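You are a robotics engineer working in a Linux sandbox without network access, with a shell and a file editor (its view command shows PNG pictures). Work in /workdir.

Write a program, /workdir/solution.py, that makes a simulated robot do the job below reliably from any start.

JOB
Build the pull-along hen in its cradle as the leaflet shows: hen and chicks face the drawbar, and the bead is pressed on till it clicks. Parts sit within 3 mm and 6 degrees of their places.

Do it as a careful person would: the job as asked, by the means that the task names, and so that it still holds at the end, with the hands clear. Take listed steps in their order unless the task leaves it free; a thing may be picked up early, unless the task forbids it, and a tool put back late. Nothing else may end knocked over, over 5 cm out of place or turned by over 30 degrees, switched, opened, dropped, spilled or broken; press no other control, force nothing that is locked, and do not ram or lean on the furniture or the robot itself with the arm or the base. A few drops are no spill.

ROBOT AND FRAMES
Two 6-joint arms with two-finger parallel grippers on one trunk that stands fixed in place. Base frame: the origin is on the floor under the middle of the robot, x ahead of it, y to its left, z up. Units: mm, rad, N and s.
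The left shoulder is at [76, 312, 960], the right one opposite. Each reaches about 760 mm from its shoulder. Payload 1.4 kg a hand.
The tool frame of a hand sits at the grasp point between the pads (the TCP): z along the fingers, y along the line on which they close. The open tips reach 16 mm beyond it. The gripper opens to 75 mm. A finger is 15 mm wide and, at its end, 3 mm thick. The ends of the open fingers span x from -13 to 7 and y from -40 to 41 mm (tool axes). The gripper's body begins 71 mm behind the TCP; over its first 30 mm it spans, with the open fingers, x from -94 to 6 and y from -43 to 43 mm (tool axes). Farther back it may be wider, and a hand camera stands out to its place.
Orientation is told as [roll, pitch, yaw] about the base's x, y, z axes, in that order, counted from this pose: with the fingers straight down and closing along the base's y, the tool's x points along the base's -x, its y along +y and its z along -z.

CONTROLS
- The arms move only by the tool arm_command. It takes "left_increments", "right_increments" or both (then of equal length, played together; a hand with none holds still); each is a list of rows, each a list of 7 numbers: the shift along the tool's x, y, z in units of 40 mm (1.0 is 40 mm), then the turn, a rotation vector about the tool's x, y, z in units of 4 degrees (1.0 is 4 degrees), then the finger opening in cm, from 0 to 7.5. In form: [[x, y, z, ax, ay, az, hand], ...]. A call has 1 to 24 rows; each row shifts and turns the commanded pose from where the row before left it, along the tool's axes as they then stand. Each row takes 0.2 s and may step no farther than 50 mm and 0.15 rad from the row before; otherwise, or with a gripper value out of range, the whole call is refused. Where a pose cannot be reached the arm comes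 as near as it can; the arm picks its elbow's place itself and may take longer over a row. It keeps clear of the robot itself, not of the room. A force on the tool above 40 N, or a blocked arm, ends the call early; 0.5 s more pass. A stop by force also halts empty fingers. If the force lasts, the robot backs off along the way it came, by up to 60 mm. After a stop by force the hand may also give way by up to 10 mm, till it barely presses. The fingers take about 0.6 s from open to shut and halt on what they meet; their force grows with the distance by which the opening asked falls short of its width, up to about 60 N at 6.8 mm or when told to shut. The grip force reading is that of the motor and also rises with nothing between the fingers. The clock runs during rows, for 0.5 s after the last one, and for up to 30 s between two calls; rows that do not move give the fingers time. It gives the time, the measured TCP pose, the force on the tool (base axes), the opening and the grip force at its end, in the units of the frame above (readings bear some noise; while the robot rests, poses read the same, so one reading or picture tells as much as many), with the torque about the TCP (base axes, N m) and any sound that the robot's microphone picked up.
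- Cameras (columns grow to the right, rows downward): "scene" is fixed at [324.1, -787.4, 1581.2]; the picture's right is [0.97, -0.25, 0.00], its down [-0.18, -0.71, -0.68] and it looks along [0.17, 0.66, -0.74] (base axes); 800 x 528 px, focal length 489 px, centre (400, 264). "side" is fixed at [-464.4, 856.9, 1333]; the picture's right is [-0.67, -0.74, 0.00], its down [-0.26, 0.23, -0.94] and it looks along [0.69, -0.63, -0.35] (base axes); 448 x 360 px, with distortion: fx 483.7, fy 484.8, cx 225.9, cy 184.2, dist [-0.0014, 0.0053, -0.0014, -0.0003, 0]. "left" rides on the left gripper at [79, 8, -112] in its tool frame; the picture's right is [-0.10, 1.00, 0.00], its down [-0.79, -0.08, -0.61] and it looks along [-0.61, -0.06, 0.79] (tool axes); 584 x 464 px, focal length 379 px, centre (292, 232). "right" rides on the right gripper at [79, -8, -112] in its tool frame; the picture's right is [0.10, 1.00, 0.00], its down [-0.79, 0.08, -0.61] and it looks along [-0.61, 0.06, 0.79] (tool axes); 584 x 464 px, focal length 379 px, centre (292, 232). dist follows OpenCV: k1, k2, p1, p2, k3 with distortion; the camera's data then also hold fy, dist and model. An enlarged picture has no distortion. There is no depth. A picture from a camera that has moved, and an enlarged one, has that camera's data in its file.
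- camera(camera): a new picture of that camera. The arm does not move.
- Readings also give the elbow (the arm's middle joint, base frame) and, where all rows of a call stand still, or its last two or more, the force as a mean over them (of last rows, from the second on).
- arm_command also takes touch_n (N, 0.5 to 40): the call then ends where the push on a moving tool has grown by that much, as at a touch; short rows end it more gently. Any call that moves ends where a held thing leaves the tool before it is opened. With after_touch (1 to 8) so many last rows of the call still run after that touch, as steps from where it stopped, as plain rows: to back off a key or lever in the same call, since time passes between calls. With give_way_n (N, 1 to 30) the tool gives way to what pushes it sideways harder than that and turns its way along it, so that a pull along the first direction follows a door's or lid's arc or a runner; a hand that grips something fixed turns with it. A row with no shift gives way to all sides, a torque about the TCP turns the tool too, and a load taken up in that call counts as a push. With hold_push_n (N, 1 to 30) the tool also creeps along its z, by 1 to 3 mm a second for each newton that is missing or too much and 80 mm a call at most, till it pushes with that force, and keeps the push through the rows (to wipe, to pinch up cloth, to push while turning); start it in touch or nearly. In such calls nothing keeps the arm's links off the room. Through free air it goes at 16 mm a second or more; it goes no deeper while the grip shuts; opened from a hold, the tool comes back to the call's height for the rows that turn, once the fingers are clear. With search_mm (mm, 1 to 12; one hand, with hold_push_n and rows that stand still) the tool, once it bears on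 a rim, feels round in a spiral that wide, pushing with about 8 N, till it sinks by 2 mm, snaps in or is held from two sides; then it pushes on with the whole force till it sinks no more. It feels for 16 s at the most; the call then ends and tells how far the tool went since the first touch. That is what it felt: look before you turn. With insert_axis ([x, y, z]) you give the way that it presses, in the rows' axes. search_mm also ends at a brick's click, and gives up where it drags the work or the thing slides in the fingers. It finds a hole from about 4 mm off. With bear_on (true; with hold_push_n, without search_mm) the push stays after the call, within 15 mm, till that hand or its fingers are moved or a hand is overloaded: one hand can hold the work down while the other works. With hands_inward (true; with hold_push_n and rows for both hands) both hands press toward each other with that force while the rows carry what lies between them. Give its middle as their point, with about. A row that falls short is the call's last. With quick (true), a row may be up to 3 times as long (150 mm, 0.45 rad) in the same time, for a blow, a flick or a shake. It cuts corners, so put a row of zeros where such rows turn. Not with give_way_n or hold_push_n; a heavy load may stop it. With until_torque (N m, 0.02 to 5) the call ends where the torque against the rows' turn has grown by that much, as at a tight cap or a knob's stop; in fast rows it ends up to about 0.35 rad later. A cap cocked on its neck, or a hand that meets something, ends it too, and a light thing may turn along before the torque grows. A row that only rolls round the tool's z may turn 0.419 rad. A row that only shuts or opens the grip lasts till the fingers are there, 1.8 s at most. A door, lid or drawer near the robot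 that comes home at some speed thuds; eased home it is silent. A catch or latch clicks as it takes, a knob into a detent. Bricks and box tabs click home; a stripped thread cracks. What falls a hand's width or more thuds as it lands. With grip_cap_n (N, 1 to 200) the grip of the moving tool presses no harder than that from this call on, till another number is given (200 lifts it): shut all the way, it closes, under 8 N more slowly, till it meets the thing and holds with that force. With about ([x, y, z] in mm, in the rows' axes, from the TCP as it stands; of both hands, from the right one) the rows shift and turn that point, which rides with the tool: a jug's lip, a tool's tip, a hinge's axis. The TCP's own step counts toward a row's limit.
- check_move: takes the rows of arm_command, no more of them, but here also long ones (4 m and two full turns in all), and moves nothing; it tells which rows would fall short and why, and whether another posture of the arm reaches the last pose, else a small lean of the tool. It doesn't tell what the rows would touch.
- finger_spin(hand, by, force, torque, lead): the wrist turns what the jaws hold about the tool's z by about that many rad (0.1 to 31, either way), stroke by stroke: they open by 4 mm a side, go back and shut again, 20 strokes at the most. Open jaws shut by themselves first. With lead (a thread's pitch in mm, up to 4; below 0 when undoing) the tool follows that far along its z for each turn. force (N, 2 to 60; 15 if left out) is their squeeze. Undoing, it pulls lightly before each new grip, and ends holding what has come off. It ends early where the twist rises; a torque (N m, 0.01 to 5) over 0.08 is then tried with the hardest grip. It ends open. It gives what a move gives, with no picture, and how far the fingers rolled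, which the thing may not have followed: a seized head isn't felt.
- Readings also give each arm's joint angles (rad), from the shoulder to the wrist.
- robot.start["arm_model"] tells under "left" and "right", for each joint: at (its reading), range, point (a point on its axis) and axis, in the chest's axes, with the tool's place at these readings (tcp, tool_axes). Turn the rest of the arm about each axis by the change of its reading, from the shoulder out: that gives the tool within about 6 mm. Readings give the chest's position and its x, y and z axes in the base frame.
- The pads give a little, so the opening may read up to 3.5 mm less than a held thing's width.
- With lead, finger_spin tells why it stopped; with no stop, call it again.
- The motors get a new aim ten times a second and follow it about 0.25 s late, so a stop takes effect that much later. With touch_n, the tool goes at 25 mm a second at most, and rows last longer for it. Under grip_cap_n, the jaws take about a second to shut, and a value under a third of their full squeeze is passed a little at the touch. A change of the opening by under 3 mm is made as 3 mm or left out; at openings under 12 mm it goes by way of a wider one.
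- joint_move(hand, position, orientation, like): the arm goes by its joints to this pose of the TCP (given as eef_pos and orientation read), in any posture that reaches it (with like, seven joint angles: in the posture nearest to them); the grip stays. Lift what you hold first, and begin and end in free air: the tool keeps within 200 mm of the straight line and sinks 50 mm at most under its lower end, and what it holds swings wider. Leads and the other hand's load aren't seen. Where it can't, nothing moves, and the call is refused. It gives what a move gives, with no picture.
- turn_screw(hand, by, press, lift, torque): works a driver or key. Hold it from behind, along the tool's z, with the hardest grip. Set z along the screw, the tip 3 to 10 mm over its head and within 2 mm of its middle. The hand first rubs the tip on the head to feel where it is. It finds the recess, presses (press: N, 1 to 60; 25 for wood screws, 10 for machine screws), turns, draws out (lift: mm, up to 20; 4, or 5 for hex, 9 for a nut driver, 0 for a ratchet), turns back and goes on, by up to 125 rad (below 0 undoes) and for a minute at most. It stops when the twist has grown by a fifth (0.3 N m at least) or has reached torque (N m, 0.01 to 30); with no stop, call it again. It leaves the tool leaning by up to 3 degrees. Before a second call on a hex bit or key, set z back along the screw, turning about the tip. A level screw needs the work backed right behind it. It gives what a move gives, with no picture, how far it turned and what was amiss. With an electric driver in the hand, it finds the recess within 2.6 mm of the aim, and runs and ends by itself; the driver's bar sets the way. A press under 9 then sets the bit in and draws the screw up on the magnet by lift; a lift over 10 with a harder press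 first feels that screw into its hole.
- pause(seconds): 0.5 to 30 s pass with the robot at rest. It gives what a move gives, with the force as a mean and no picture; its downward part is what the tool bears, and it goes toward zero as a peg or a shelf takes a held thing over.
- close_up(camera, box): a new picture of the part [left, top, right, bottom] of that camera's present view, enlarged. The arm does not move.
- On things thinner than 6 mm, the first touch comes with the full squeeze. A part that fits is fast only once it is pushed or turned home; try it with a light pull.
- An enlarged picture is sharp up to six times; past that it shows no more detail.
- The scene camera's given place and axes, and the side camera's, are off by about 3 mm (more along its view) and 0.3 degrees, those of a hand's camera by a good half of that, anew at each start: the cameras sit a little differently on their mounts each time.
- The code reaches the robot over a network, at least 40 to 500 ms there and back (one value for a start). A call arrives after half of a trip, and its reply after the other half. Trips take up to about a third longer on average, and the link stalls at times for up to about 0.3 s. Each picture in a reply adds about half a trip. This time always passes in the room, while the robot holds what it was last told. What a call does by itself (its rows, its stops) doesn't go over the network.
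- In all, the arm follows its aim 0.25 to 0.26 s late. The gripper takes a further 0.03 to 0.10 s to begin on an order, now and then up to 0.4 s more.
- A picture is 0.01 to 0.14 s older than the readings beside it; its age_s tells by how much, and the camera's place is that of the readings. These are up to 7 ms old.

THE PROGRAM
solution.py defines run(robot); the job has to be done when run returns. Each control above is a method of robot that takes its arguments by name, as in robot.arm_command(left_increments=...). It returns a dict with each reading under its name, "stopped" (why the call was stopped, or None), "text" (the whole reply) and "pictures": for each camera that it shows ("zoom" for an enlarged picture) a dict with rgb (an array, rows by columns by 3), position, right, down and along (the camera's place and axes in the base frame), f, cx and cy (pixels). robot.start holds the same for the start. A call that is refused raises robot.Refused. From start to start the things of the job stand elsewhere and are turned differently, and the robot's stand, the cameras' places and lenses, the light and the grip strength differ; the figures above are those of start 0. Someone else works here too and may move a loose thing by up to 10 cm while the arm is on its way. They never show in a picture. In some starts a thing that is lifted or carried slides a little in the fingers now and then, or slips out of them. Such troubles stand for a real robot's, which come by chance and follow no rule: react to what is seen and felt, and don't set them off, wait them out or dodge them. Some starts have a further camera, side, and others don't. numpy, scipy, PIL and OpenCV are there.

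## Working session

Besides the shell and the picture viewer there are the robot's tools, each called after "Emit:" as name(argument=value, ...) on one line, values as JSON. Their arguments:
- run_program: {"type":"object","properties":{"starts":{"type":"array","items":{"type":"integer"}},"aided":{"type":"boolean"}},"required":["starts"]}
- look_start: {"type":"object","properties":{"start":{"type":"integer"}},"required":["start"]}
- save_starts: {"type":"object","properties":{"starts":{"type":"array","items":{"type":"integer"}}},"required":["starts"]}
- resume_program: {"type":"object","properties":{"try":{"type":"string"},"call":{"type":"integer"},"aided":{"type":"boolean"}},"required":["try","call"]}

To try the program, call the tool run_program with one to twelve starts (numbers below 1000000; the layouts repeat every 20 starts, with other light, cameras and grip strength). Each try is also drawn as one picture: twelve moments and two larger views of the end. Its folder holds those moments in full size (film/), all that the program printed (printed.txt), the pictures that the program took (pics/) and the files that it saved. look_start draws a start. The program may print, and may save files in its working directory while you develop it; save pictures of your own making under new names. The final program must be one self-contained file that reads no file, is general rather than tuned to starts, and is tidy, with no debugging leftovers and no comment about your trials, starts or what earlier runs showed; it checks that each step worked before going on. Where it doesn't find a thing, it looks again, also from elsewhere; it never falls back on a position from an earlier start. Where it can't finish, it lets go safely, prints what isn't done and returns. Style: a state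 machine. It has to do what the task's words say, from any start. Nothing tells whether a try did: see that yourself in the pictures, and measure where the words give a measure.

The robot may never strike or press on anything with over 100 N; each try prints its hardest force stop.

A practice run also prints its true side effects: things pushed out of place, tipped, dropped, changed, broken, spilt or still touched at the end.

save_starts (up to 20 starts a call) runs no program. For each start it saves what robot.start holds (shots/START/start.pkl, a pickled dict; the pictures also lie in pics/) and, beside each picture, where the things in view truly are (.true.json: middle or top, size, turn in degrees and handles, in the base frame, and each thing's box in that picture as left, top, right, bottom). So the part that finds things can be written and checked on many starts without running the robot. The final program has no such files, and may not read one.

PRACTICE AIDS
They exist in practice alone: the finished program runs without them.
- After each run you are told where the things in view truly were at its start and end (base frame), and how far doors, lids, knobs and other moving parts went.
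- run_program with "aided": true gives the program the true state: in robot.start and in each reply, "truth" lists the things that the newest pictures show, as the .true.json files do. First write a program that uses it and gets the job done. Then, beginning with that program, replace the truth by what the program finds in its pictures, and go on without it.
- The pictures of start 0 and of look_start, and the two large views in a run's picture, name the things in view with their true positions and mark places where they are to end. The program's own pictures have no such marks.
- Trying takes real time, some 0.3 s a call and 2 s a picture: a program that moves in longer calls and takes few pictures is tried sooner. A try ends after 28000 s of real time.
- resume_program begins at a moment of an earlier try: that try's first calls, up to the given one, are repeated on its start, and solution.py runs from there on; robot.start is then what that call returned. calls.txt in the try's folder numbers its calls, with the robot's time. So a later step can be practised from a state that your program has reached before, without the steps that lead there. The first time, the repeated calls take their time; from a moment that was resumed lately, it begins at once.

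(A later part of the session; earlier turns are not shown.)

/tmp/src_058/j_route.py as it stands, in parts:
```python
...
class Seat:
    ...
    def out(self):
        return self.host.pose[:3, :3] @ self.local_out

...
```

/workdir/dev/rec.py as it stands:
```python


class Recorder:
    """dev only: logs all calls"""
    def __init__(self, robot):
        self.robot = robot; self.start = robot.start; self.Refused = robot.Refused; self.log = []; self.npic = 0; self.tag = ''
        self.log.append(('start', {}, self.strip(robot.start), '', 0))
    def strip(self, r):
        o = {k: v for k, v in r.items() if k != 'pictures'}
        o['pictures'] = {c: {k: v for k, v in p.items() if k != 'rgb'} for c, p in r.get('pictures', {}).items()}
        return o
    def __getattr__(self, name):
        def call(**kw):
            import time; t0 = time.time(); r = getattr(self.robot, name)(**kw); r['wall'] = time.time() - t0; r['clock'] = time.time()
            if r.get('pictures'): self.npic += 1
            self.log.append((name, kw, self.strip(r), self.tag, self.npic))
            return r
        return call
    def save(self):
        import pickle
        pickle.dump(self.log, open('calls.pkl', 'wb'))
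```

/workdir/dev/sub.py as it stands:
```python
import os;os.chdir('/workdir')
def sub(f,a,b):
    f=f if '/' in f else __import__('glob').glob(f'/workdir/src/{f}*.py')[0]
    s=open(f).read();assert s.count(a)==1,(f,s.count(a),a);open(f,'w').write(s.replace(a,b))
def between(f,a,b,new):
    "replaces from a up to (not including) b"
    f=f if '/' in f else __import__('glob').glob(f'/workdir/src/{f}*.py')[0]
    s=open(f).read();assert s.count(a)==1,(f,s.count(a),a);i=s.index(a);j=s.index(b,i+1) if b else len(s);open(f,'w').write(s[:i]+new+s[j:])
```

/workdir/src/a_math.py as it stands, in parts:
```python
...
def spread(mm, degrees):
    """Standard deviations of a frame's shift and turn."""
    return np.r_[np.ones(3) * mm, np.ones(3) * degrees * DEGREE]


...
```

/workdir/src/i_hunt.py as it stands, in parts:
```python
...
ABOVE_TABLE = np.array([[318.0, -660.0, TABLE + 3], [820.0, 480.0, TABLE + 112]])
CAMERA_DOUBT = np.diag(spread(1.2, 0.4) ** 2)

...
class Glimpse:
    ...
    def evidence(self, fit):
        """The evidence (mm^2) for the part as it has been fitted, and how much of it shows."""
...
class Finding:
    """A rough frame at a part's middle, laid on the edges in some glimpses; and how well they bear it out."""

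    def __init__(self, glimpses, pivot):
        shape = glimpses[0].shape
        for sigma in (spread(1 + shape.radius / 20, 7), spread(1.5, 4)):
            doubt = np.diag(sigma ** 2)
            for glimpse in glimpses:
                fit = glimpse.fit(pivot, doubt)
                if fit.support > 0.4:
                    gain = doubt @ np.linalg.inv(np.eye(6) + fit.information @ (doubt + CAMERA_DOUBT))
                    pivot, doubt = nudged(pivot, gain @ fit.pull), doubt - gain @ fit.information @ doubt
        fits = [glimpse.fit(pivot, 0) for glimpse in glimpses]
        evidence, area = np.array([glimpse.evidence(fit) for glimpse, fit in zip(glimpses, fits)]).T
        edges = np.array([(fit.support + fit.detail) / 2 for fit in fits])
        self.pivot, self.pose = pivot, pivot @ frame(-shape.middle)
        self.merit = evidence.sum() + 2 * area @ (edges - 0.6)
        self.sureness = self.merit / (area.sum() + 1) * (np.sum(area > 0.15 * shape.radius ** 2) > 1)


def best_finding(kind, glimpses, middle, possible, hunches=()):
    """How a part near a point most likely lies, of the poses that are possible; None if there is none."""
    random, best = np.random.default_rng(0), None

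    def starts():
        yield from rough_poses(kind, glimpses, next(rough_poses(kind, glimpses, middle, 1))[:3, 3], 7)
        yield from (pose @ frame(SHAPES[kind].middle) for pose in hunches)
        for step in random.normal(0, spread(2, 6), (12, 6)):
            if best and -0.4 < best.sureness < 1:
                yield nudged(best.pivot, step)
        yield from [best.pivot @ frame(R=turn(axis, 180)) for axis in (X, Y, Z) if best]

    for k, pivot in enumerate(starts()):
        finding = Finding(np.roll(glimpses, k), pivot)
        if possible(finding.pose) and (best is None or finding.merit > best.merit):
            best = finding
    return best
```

View /tmp/a.png

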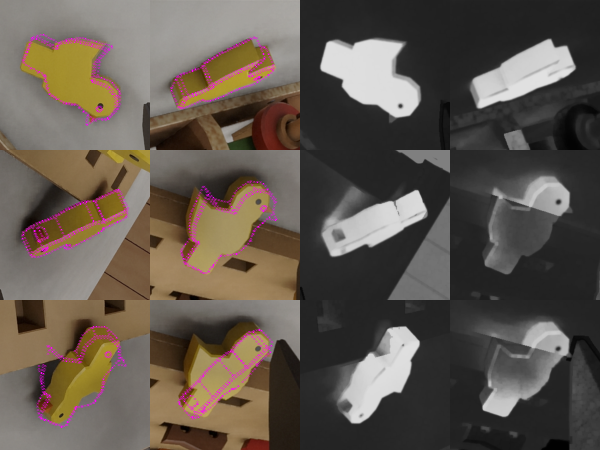

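```bash
cd /workdir/dev && python3 - <<'E'
from sub import *
f='/workdir/src/i_hunt.py'
sub(f,"spread(1.2, 0.4)","spread(2, 0.4)")
between(f,"        self.merit = evidence.sum()","def best_finding",'''        merits = evidence + 2 * area * (edges - 0.6)
        self.merit, self.sureness = merits.sum(), np.sort(merits / np.maximum(area, 0.25 * shape.radius ** 2))[-2]


''')
sub(f,'''glimpses; and how well they bear it out."""''','''glimpses.

    Its merit sums up all the evidence; its sureness tells how well the second best glimpse bears it out.
    """''')
sub(f,"-0.4 < best.sureness < 1","-0.5 < best.sureness < 1")
E
export OMP_NUM_THREADS=1 OPENBLAS_NUM_THREADS=1; (OUT=/tmp/b.png python3 t52.py 059_41:437 506 511 141 145 153 274 281 367 059_42:477 597 645 >/tmp/b.txt 2>&1 &); python3 t52.py 059_41:317 322 329 334 342 359 406; sleep 2; cat /tmp/b.txt; sed -n 150,296p ../src/i_plan.py
```

```text
317 hen [ 605. -388.  804.] [ 0.73 -0.58  0.36] 1.02 t 8 [ 1.  -0.1 -0.4 -0.1 -0.4  0.1 -0.1  1.   0.   0.1  0. ]
322 hen [ 604. -372.  800.] [-0.82  0.07  0.56] 0.12 t 15 [-0.1  0.1 -0.3 -0.2 -0.3  0.1 -0.4  0.1  0.1  0.1  0.1  0.1 -0.  -0.2 -0.1 -0.1  0.1  0.1  0.  -0.4 -0.2 -0.2]
329 hen [ 605. -388.  802.] [ 0.74 -0.58  0.35] 1.03 t 7 [ 1.   0.7 -0.1 -0.1 -0.1 -0.2 -0.4 -0.  -0.  -0.4]
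334 hen [ 605. -389.  804.] [ 0.73 -0.58  0.36] 1.11 t 8 [ 0.4 -0.  -0.4  0.4  0.2  0.4 -0.2  1.1  0.1 -0.   0. ]
342 hen [ 605. -388.  804.] [ 0.73 -0.58  0.36] 0.98 t 18 [-0.1  0.1 -0.3 -0.2 -0.4  0.  -0.6  0.2  0.1 -0.  -0.2 -0.1 -0.  -0.3  1.   1.   1.   1.   0.5  0.3  0.3  0.1]
359 hen [ 604. -387.  804.] [ 0.73 -0.58  0.36] 1.07 t 7 [ 1.1 -0.  -0.4 -0.4  0.  -0.5 -0.3  0.1  0.2 -0. ]
406 hen [ 601. -377.  800.] [-0.75  0.03  0.67] 0.47 t 14 [-0.1  0.1 -0.  -0.3  0.4 -0.  -0.2  0.2  0.1  0.3  0.1  0.5  0.1  0.2 -0.   0.3  0.2  0.2  0.2 -0.  -0.  -0.2]
437 chick [453. -91. 746.] [ 1.  0. -0.] 1.13 t 4 [ 1.1  0.  -0.2  0.  -0.2 -0.3 -0.6 -0.2 -0.  -0.1]
506 chick [ 403. -441.  762.] [ 0.84  0.13 -0.52] -0.60 t 4 [-1.1 -0.9 -0.9 -0.6 -1.  -1.  -0.9 -1.1 -1.  -0.9]
511 chick [ 405. -439.  764.] [0.71 0.51 0.49] -0.56 t 5 [-0.5 -0.6 -0.5 -0.5 -1.  -1.  -0.4 -0.5 -0.5 -0.6]
141 pin [ 589. -111.  755.] [-0.36 -0.89  0.28] -0.08 t 3 [-0.3 -0.7 -0.3 -0.3 -0.1 -0.3 -0.2 -0.2 -0.2 -0.4 -0.2 -0.4 -0.1 -0.1 -0.4 -0.1 -0.3 -0.3 -0.1 -0.2 -0.2 -0.1]
145 pin [ 591. -130.  760.] [0.16 0.41 0.9 ] 0.11 t 5 [-0.3 -0.1  0.1 -0.  -0.2  0.1 -0.2 -0.  -0.1  0.2  0.  -0.1  0.1 -0.3  0.2  0.  -0.3  0.2 -0.  -0.  -0.  -0. ]
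153 pin [517.  37. 757.] [-0.57 -0.82 -0.08] -0.58 t 2 [-0.6 -0.6 -0.3 -0.4 -0.5 -0.9 -0.6 -0.5 -0.4 -0.4]
274 bead [471. 186. 750.] [ 0.54  0.82 -0.19] 0.61 t 6 [ 0.   0.2 -0.  -0.1  0.6  0.6  0.2  0.6  0.6  0.6  0.4  0.6  0.4  0.5  0.3  0.6  0.6  0.4  0.4  0.   0.   0.6]
281 bead [467. 186. 773.] [-0.78  0.63  0.03] -0.28 t 3 [-0.5 -0.2 -0.5 -0.6 -0.2 -0.4 -0.6 -0.3 -0.3 -0.8]
367 hen [575. 217. 757.] [ 0.94 -0.25 -0.21] -0.76 t 9 [-0.9 -0.7 -0.8 -0.8 -0.8 -0.7 -0.8 -0.7 -0.8 -0.9]
477 orange [ 627. -219.  750.] [ 1.    0.02 -0.06] 0.71 t 5 [0.1 0.4 0.7 0.3 0.1 0.4 0.1 0.7 0.7 0.7 0.7 0.7 0.7 0.7 0.7 0.7 0.7 0.7 0.7 0.  0.2 0.1]
597 teal [ 510. -161.  798.] [-0.43  0.01  0.9 ] 0.20 t 4 [ 0.2 -0.  -0.3 -0.  -0.7 -0.6 -0.4  0.2 -0.1  0.1  0.2  0.1  0.1  0.2  0.2  0.2  0.1  0.2 -0.1 -0.4 -0.5 -0.1]
645 comb [ 696. -213.  749.] [-1.   -0.01 -0.01] 1.20 t 5 [1.2 1.1 0.3 0.1 0.  0.  0.1 0.  0.  1.1]
def pad_contacts(points):
    """Where closing fingers meet points given in the tool's axes, and how far from opposite.

    None where a finger would only catch them with its edge or its root.
    """
    x, y, z = points[points[:, 2] < TIP + 0.7].T
    back, front, inner, _ = finger_at(z)
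    within = np.minimum(TIP - z, np.minimum(x - back, front - x))
    faces, patches = [], []
    for side in (1, -1):
        height = np.where(within > -0.7, side * y - inner, -np.inf)
        faces.append(side * height.max())
        patches.append(np.c_[x, z][(height > height.max() - 0.6) & (within > 1.5) & (z > TIP - 32)])
    if len(patches[0]) and len(patches[1]):
        return faces, np.arctan2(cKDTree(patches[0]).query(patches[1])[0].min(), faces[0] - faces[1]) / DEGREE
    return None


def approaches(point, closing, cost, fallen):
    """Points and directions for a pinch, with their costs; a lying part is also pinched nearer its top."""
    start = unit(np.cross(closing, Y if abs(closing[0]) > 0.5 else X))
    ways = [turn(closing, angle) @ start for angle in range(0, 360, 3)]
    yield from ((point, way, cost) for way in ways)
    for x in (-4, -2.5, 2.5, 4) if fallen and point[0] == closing[0] == 0 else ():
        yield from ((point + x * X, way, cost + 0.4 * abs(x)) for way in ways[::2] if way[0] * np.sign(x) < -0.4)


@lru_cache(None)
def grips_for(kind, fallen):
    """Every approach to every pinch with which the pads get a fair hold."""
    shape, found = SHAPES[kind], []
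    for pinch in PINCHES[kind] + SPARE_PINCHES.get(kind, []) * fallen:
        for (point, way, cost), side, (depth, extra) in itertools.product(approaches(*pinch, fallen), (1, -1), GRIP_DEPTHS):
            tool = (frame(point, tool_axes(way, side * pinch[1]))
                    @ frame([-0.7 * np.mean(finger_at(TIP - depth)[:2]), 0, depth - TIP]))
            x, _, z = place(inv(tool), shape.sparse).T
            if np.any((z < -60) & (x > -100) & ((x < 12) | (z < -90))):
                continue
            contacts = pad_contacts(place(inv(tool), shape.cloud))
            if contacts and contacts[1] < 10.5:
                (high, low), skew = contacts
                found.append((tool @ frame([0, (high + low) / 2, 0]), high - low,
                              cost + extra + max(skew - 5, 0) / 3))
    return Grips(*zip(*found))


@lru_cache(None)
def likenesses(kind):
    """The turns that leave a part looking the same."""
    if kind == "wheel":
        return np.array([frame(R=turn(X, a) @ turn(Z, b)) for a in range(0, 360, 12) for b in (0, 180)])
    if kind in ROUND:
        return np.array([frame(R=turn(Z, a)) for a in range(0, 360, 12)])
    if kind == "bar":
        return np.array([frame(), frame(BAR_THICKNESS * Z, turn(Y, 180))])
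    return np.eye(4)[None]


def nearest_likeness(kind, pose):
    turns = likenesses(kind)
    return turns[(turns[:, :3, :3] * pose[:3, :3]).sum((1, 2)).argmax()]


BACK_OFF, HOVER = 30.0, 5.0
TAKING_PLAY, LEAVING_PLAY = 10.0, 7.0
LEAST_ROOM = 4.0


def strain(arm, tools, ways=(0, 0, 0)):
    """What it costs an arm to work at some tool poses: more near its mishaps, endless where it cannot."""
    q, room = arm.reach(tools)
    room = np.min([room, arm.reach(tools @ frame(-BACK_OFF * Z))[1] + 3, arm.reach(shifted(tools, ways))[1]], 0)
    cost = 0.35 * (q[:, 4] - np.pi / 2) ** 2 + 0.1 * q[:, 5] ** 2 + 0.8 * (1 + tools[:, 2, 2])
    cost += sum(2.5 * np.exp(-(strides(tools, mishap) / 40) ** 2) for mishap in arm.mishaps)
    return np.where(room > LEAST_ROOM, cost + 10 * np.exp((LEAST_ROOM - np.maximum(room, 0)) / 5.5), np.inf)


def least_room(checks, least):
    """The least clearance over some checks, each (obstacles, tool poses, openings)."""
    room = np.full(len(checks[0][1]), 6.0)
    for obstacles, tools, gaps in checks:
        left = room > least
        if left.any():
            room[left] = np.minimum(room[left], obstacles.clearance(hand_balls(tools[left], gaps[left])))
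    return room


class Stop:
    """What it costs one arm to take or leave a part somewhere, by grip and by the part's pose.

    ways are the shifts that free the part from those poses.
    Clearance is only worked out when asked for.
    """

    def __init__(self, arm, grips, poses, costs, ways, play, obstacles, least):
        self.grips, self.poses, self.play = grips, poses, play
        self.ways = np.broadcast_to(ways, (len(poses), 3))
        self.obstacles, self.least = obstacles, least
        self.cost = np.full((len(grips.frames), len(poses)), np.inf)
        self.checked = np.zeros(self.cost.shape, bool)
        for k, pose in enumerate(poses):
            tools = pose @ grips.frames
            sane = (tools[:, 2, 2] < 0.25) & (tools[:, 2] @ [*CAMERA_AT, 1] > TABLE + 18)
            sane[sane] = arm.reach(tools[sane])[1] > LEAST_ROOM
            if sane.any():
                self.cost[sane, k] = strain(arm, tools[sane], self.ways[k])
        self.cost += costs

    def check(self, grips, poses):
        fresh = ~self.checked[grips, poses] & np.isfinite(self.cost[grips, poses])
        grips, poses = grips[fresh], poses[fresh]
        self.checked[grips, poses] = True
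        tools, shut = self.poses[poses] @ self.grips.frames[grips], self.grips.widths[grips] - 1.5
        wide = shut + 1.5 + self.play
        room = least_room([(self.obstacles, at, gaps) for at, gaps in (
            (tools, wide), (tools, shut), (tools @ frame(-0.4 * BACK_OFF * Z), wide),
            (tools @ frame(-BACK_OFF * Z), wide), (shifted(tools, self.ways[poses] / 2), shut),
            (shifted(tools, self.ways[poses]), shut))], self.least)
        self.cost[grips, poses] += np.where(room > self.least, 6 * np.exp(-room / 1.6), np.inf)

    def workable(self, rounds=10):
        """The grips that work here, with their costs."""
        every = np.arange(len(self.cost))
        for _ in range(rounds):
            self.check(every, (self.cost + ~self.checked * 0.5).argmin(1))
        cost = np.where(self.checked, self.cost, np.inf)
        good = np.isfinite(cost.min(1))
        return Grips(self.grips.frames[good], self.grips.widths[good], (self.grips.costs + cost.min(1))[good],
                     cost.argmin(1)[good])


def best_grip(grips, stops, limit=np.inf):
    """The cheapest grip for some stops: its cost, its number, and the pose chosen at each stop."""
    for effort in itertools.count():
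        hoped = [stop.cost + ~stop.checked * 0.02 * effort for stop in stops]
        total = grips.costs + sum(cost.min(1) for cost in hoped)
        order = np.argsort(total)[:60]
        order = order[total[order] < limit]
        if not len(order):
            return np.inf, None, None
        chosen = np.array([cost[order].argmin(1) for cost in hoped])
        if all(stop.checked[order[0], pose] for stop, pose in zip(stops, chosen[:, 0])):
            return total[order[0]], order[0], chosen[:, 0]
        left = np.ones(len(order), bool)
        for stop, poses in zip(stops[::-1], chosen[::-1]):
            stop.check(order[left], poses[left])
            left &= np.isfinite(stop.cost[order, poses])
```

```bash
cd /workdir && ls && wc -l src/*.py && ls runs | tail -5 && cat dev/b && cat dev/mk.py
```

```text
build.sh
dev
mont.py
params.pkl
pics
runs
shots
solution.py
src
start0
   106 src/a_math.py
    76 src/b_kin.py
   135 src/c_shape.py
   151 src/d_parts.py
   350 src/e_vision.py
    64 src/f_belief.py
   190 src/g_arm.py
   215 src/h_cell.py
   120 src/i_find.py
   188 src/i_hunt.py
   296 src/i_plan.py
   390 src/j_route.py
   311 src/k_travel.py
   117 src/l_search.py
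   668 src/m_job.py
  3377 total
058_start43
058_start44
058_start45
059_start41
059_start42
#!/bin/sh
cd /workdir && python3 dev/mk.py dev/base.py dev/$1.py
"python3 dev/mk.py exp.py : builds a dev solution.py; --final builds the clean one"
import sys,pickle,os,glob
os.chdir('/workdir')
R=lambda f:open(f).read()
def clean(): return ''.join(map(R,sorted(glob.glob('/workdir/src/[a-z]_*.py'))))
def text(extra=()):
    return clean()+''.join(R('/workdir/'+f) for f in['dev/rec.py','dev/devhooks.py',*extra])+'\nTRAYS='+repr(pickle.load(open('/workdir/dev/trays.pkl','rb')))+'\n'
if __name__=='__main__':
    t=clean() if sys.argv[1:]==['--final'] else text(sys.argv[1:]);compile(t,'solution.py','exec');open('solution.py','w').write(t)
```

```bash
cd /workdir && cat src/i_hunt.py
```

```text
# ---------------------------------------------------------------- finding a part that lies anyhow

VOXEL = 4.0
ABOVE_TABLE = np.array([[318.0, -660.0, TABLE + 3], [820.0, 480.0, TABLE + 112]])
CAMERA_DOUBT = np.diag(spread(2, 0.4) ** 2)


def main_paints(shape):
    counts = np.bincount(shape.paints[shape.specks[1]])
    return np.argsort(-counts)[:np.sum(counts > 0.55 * counts.max())]


@lru_cache(None)
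def slots(tray):
    """The dark mouths of a tray's slots."""
    shape, top = Shape(), SHAPES[tray].points[:, 2].max()
    for kind, at, _ in TRAY_LAYOUT[tray]:
        points = SHAPES[kind].cloud + at
        low, high = np.percentile(points[points[:, 2] < top - 1, :2], (0, 100), axis=0)
        shape.slab("walnut", oblong(*(low + high) / 2, *(high - low + 1)), top, top + 0.1, plain=True)
    return shape.done()


def widened(image, pixels):
    return cv2.dilate(image.astype(np.float32), np.ones((2 * round(pixels) + 1,) * 2, np.uint8))


def rather_than(colours, paint, rival):
    """How well the hues of a patch match its paint, leaving out lit ones that lean to a rival paint."""
    like, way = likeness(colours, paint), (PAINT_HUES[rival] - PAINT_HUES[paint])[:2]
    if paint == rival or np.sum(like > 0.3) < 200:
        return like
    lean = colours[:, :2] @ way / (way @ way)
    lit = colours[:, 2] > 0.65 * np.median(colours[like > 0.3, 2]) * PAINT_HUES[rival, 2] / PAINT_HUES[paint, 2]
    return like * np.clip(1.6 - 2.4 * lit * (lean - np.median(lean[like > 0.3])), 0, 1)


class Glimpse:
    """A picture's evidence, from -1 to 1, of a lost part's paint where no known body accounts for it."""

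    def __init__(self, view, bodies, shape):
        mouths = [(slots(tray), pose) for body, pose in bodies for tray in TRAY_LAYOUT if body is SHAPES[tray]]
        self.view, self.bodies, self.shape = view, bodies + mouths, shape
        self.backdrop = Drawing(view, self.bodies)
        self.scale = view.f / np.linalg.norm(view.on_level(view.centre[None], TABLE + 30) - view.pose[:3, 3])
        colour, painted = hues(cv2.blur(view.rgb, (3, 3))), self.backdrop.paints[self.backdrop.face]
        like = np.max([likeness(colour, paint) for paint in main_paints(shape)], 0)
        known = np.full(like.shape, 0.12)
        for paint in np.unique(painted[painted >= 0]):
            zone = widened(painted == paint, 2 * self.scale) > 0
            known[zone] = np.maximum(known[zone], rather_than(colour[zone], paint, main_paints(shape)[0]))
        ground = view.on_level(np.indices(like.shape).reshape(2, -1).T[:, ::-1], TABLE).reshape(*like.shape, 3)
        beyond = np.any((ground < ABOVE_TABLE[0] - 9 * Z) | (ground > ABOVE_TABLE[1] + 80 * X), -1) & (painted < 0)
        self.odds = widened(-widened((known - like) / (like + known), 2), 2)
        self.odds[(beyond | (painted == PAINT_NAMES.index("dark"))) & (self.odds > 0)] *= 0.15

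    def at(self, points, slack=0.0):
        """The evidence at some points or within some mm of them; none where they are hidden."""
        seen = place(inv(self.view.pose), points)
        pixels = self.view.pixels(seen).clip(-9, 9000).reshape(len(points), -1, 2).astype(np.float32)
        odds, nearness = (cv2.remap(widened(image, slack * self.scale), pixels, None, cv2.INTER_NEAREST).reshape(seen.shape[:-1])
                          for image in (self.odds, self.backdrop.nearness))
        return odds * (nearness * seen[..., 2] < 1) * (seen[..., 2] > NEAR)

    def overlaps(self, middle, clouds, shifts):
        """The evidence (mm^2) within the outlines of the part's turned clouds, at each shift from a point."""
        view, step, half, most = self.view, self.shape.radius / 10, 14, 10
        to_camera = inv(view.pose)
        depth, centre = place(to_camera, middle)[2], view.project(middle)
        size = view.f * step / depth

        def cells(offsets, reach):
            return np.round((view.project(middle + offsets) - centre) / size).clip(-reach, reach).astype(int) + reach

        front = self.backdrop.nearness * (depth - 0.4 * self.shape.radius) > 1
        odds = cv2.blur(np.where(front, np.maximum(self.odds, 0), self.odds), (max(round(size), 1),) * 2)
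        corner, width = centre - (half + most) * size, 2 * half + 1
        patch = cv2.warpAffine(odds, np.c_[size * np.eye(2), corner], (width + 2 * most,) * 2,
                               flags=cv2.INTER_LINEAR | cv2.WARP_INVERSE_MAP)
        windows = np.lib.stride_tricks.sliding_window_view(patch, (width, width)).reshape(-1, width ** 2)
        masks = np.zeros((len(clouds), width ** 2), np.float32)
        np.put_along_axis(masks, cells(clouds, half) @ [1, width], 1, 1)
        return (masks @ windows.T)[:, cells(shifts, most) @ [1, 2 * most + 1]] * step ** 2

    def fit(self, pivot, doubt):
        bodies = self.bodies + [(self.shape, pivot @ frame(-self.shape.middle))]
        return Fit(self.view, bodies, [len(self.bodies)], pivot, doubt + CAMERA_DOUBT, backdrop=self.backdrop)

    def evidence(self, fit):
        """The evidence (mm^2) for the part as it has been fitted, and how much of it shows."""
        drawing = fit.drawing
        shown = drawing.owners[drawing.face] == len(self.bodies)
        area = 1 / (self.view.f * drawing.nearness[shown]) ** 2
        sense = np.where(np.isin(drawing.paints[drawing.face[shown]], main_paints(self.shape)), 1, -1)
        return area @ (sense * self.odds[shown]), area.sum()


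class Poll:
    """What the glimpses from several places say of each spot above the table."""

    def __init__(self, shape, obstacles):
        self.spots = np.stack(np.meshgrid(*(np.arange(*span, VOXEL) for span in ABOVE_TABLE.T), indexing="ij"), -1)
        far = obstacles.coarse.query(self.spots, distance_upper_bound=min(shape.radius, 40))[0]
        self.shape, self.votes = shape, {}
        self.hope = 1.0 * (np.minimum(far, self.spots[..., 2] - TABLE) < shape.radius)

    def add(self, glimpse):
        eye, votes = tuple(np.round(glimpse.view.pose[:3, 3] / 50)), glimpse.at(self.spots, 2).astype(np.float16)
        self.votes[eye] = np.where(votes == 0, self.votes.get(eye, votes), votes)

    def likeliest(self, count, near):
        """Some spots, not given before, where much of the part's paint is; those near a point count for more."""
        total = sum(np.minimum(votes, 1.2 * votes) for votes in map(np.float32, self.votes.values()))
        filled, size = np.clip(total / 1.2, 0, 1) ** 2, 0.35 * self.shape.radius
        skin = thinned(self.shape.cloud, VOXEL) - self.shape.middle
        whole = np.exp(-(skin ** 2).sum(1) / size ** 2 / 2).sum() / (2.5 * size / VOXEL) ** 3
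        amount = gaussian_filter(filled, size / VOXEL, mode="constant", truncate=2.5) / whole
        amount /= 1 + (np.linalg.norm(self.spots - near, axis=-1) / 200) ** 2
        for _ in range(count):
            if (amount * self.hope).max() > 0.2:
                spot = self.spots.reshape(-1, 3)[(amount * self.hope).argmax()]
                self.hope[np.linalg.norm(self.spots - spot, axis=-1) < 0.6 * self.shape.radius + 15] *= 0.25
                yield spot


def rough_poses(kind, glimpses, middle, count):
    """Frames at a part's middle, clearly unlike each other, in which its outline covers most evidence."""
    shape = SHAPES[kind]
    level = [turn(Z, yaw) @ turn(Y, tilt) for tilt in range(0, 360, 90) for yaw in range(0, 360, 10)]
    axes = np.concatenate([level, Rotation.random(1200 if kind in ROUND else 5000, random_state=0).as_matrix()])
    cloud = thinned(0.96 * (shape.cloud - shape.middle), shape.radius / 12)
    shifts = np.indices((11, 11, 11)).reshape(3, -1).T * shape.radius / 10 - shape.radius / 2
    scores = []
    for some in np.array_split(axes, len(axes) // 500):
        clouds = cloud @ np.swapaxes(some, 1, 2)
        sunk = TABLE - middle[2] - clouds[..., 2].min(1)[:, None] - shifts[:, 2] > 2 + shape.radius / 15
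        scores.append(np.where(sunk, -np.inf, sum(glimpse.overlaps(middle, clouds, shifts) for glimpse in glimpses)))
    scores = np.concatenate(scores)
    best = scores.max(1)
    for _ in range(count):
        k = best.argmax()
        yield frame(middle + shifts[scores[k].argmax()], axes[k])
        twins = (axes[k] @ likenesses(kind)[:, :3, :3]).reshape(-1, 9)
        best[(axes.reshape(-1, 9) @ twins.T).max(1) > 1 + 2 * np.cos(35 * DEGREE)] = -np.inf


class Finding:
    """A rough frame at a part's middle, laid on the edges in some glimpses.

    Its merit sums up all the evidence; its sureness tells how well the second best glimpse bears it out.
    """

    def __init__(self, glimpses, pivot):
        shape = glimpses[0].shape
        for sigma in (spread(1 + shape.radius / 20, 7), spread(1.5, 4)):
            doubt = np.diag(sigma ** 2)
            for glimpse in glimpses:
                fit = glimpse.fit(pivot, doubt)
                if fit.support > 0.4:
                    gain = doubt @ np.linalg.inv(np.eye(6) + fit.information @ (doubt + CAMERA_DOUBT))
                    pivot, doubt = nudged(pivot, gain @ fit.pull), doubt - gain @ fit.information @ doubt
        fits = [glimpse.fit(pivot, 0) for glimpse in glimpses]
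        evidence, area = np.array([glimpse.evidence(fit) for glimpse, fit in zip(glimpses, fits)]).T
        edges = np.array([(fit.support + fit.detail) / 2 for fit in fits])
        self.pivot, self.pose = pivot, pivot @ frame(-shape.middle)
        merits = evidence + 2 * area * (edges - 0.6)
        self.merit, self.sureness = merits.sum(), np.sort(merits / np.maximum(area, 0.25 * shape.radius ** 2))[-2]


def best_finding(kind, glimpses, middle, possible, hunches=()):
    """How a part near a point most likely lies, of the poses that are possible; None if there is none."""
    random, best = np.random.default_rng(0), None

    def starts():
        yield from rough_poses(kind, glimpses, next(rough_poses(kind, glimpses, middle, 1))[:3, 3], 7)
        yield from (pose @ frame(SHAPES[kind].middle) for pose in hunches)
        for step in random.normal(0, spread(2, 6), (12, 6)):
            if best and -0.5 < best.sureness < 1:
                yield nudged(best.pivot, step)
        yield from [best.pivot @ frame(R=turn(axis, 180)) for axis in (X, Y, Z) if best]

    for k, pivot in enumerate(starts()):
        finding = Finding(np.roll(glimpses, k), pivot)
        if possible(finding.pose) and (best is None or finding.merit > best.merit):
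            best = finding
    return best
```

```bash
cd /workdir && cat src/l_search.py
```

```text
# ---------------------------------------------------------------- searching

# For each hand: a point for its camera to aim at, from how far, and the hand's pitch and yaw.
OVERVIEWS = [
    ("left", (450, 200, 780), 310, 0, -30), ("left", (580, 220, 780), 290, 10, 0),
    ("left", (550, -20, 800), 300, 15, -35), ("right", (540, -470, 790), 310, 10, 0),
    ("right", (540, -470, 790), 300, 20, 50), ("right", (550, -120, 800), 300, 15, 25),
]
QUARTERS = np.array([(430, -100, 760.0), (680, -100, 760), (490, 220, 760), (530, -450, 760)])
LIKELY, CERTAIN = 0.5, 0.8


class Missing(Setback):
    """A thing is not where it was."""

    def __init__(self, thing):
        super().__init__(f"the {thing.kind} is not where it was")
        self.thing = thing


def overviews(cell):
    """Takes the hands' cameras over the table, and gives their pictures."""
    for side, point, distance, pitch, yaw in OVERVIEWS:
        arm, mount = cell.arms[side], cell.cameras[side].local
        axes = turn(Z, yaw) @ turn(Y, -pitch) @ HAND_DOWN
        if len(cell.riding_on(arm)) == 1:
            travel(cell, arm, frame(point - axes @ place(mount, distance * Z), axes))
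            yield cell.snap(side)


def take_bearings(cell, shot):
    """Learns where a hand's camera is from its fingers and from the things on the table."""
    known = [thing for thing in cell.things if thing.known and (thing.parent is None or thing is cell.chassis)]
    known.sort(key=lambda thing: (thing.kind not in FIXTURES, apart(thing.pose, shot[0].pose)[0]))
    for node in [shot[0].parent] + known:
        cell.measure([shot], node)
    return shot


def idle_arms(cell, point):
    """The arms with empty hands, the nearer to a point first."""
    return sorted((arm for arm in cell.arms.values() if len(cell.riding_on(arm)) == 1),
                  key=lambda arm: np.linalg.norm(arm.chain.foot - point))


def views_around(cell, point):
    """Wide pictures of the table around a point."""
    across = [X, Y]
    for arm in idle_arms(cell, point):
        if post_observer(cell, arm, point, [], across, (300, 420)):
            across.append(cell.cameras[arm.side].pose[:3, 3] - point)
            yield take_bearings(cell, cell.snap(arm.side))
        else:
            park(cell, arm)
    yield cell.snap("scene", point, 230)


def glimpse_of(cell, shot, part):
    camera, view = shot
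    view.pose = camera.pose
    return Glimpse(view, [body for owner, body in zip(*cell.bodies(camera)) if owner is not part], part.shape)


def study(cell, part, hunches=()):
    """Looks from several sides at where a part seems to be, and gives the way it most likely lies there."""
    spot, obstacles = place(part.pose, part.shape.middle), cell.obstacles(cell.riding_on(part))

    def possible(pose):
        points = place(pose, part.shape.cloud)
        height = points[:, 2].min() - TABLE
        return part.holder or height > -5 and min(height, obstacles.fine.query(points)[0].min()) < 7

    across = [cell.cameras[part.holder.side].pose[:3, 3] - spot] if part.holder else [X, Y]
    for arm in idle_arms(cell, spot):
        nearest = 170 + 1.5 * part.shape.radius
        if post_observer(cell, arm, spot, [part], across, (nearest, nearest + 170)):
            across.append(cell.cameras[arm.side].pose[:3, 3] - spot)
            cell.look([arm.side], [arm, *(thing for thing in cell.things if thing.kind in FIXTURES[1:] and thing.known)])
    names = [name for name in (*cell.arms, "scene") if cell.cameras[name].covers(spot)]
    glimpses = [glimpse_of(cell, cell.snap(name, spot, 1.3 * part.shape.radius + 30), part) for name in names]
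    return best_finding(part.kind, glimpses, spot, possible, hunches) if len(glimpses) > 1 else None


def search_for(cell, thing, near, seat):
    """Looks for a thing, first near a point and also in a seat, until it is found or every view has been tried."""
    poll, best = Poll(thing.shape, cell.obstacles()), None
    for point in [near] * (near is not None) + sorted(QUARTERS, key=lambda at: np.linalg.norm(at - thing.pose[:3, 3])):
        for shot in views_around(cell, point):
            if seat:
                thing.found = True
                seat.receive(thing, IN_SLOT)
                if cell.measure([shot], thing):
                    return True
                thing.unseat()
                thing.found = False
            if not thing.fallen and find(cell, shot, thing):
                return True
            poll.add(glimpse_of(cell, shot, thing))
        for spot in poll.likeliest(2 * (thing.kind in PINCHES), point):
            thing.put(None, frame(spot - thing.shape.middle), STILL)
            thing.found = True
            try:
                finding = study(cell, thing)
            finally:
                thing.found = False
            if finding and finding.sureness > (best.sureness if best else LIKELY):
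                best = finding
            if best and best.sureness > CERTAIN:
                break
        if best and best.sureness > CERTAIN:
            break
    if best:
        thing.put(None, best.pose, SHIFTED)
    thing.found = best is not None
    return thing.found
```

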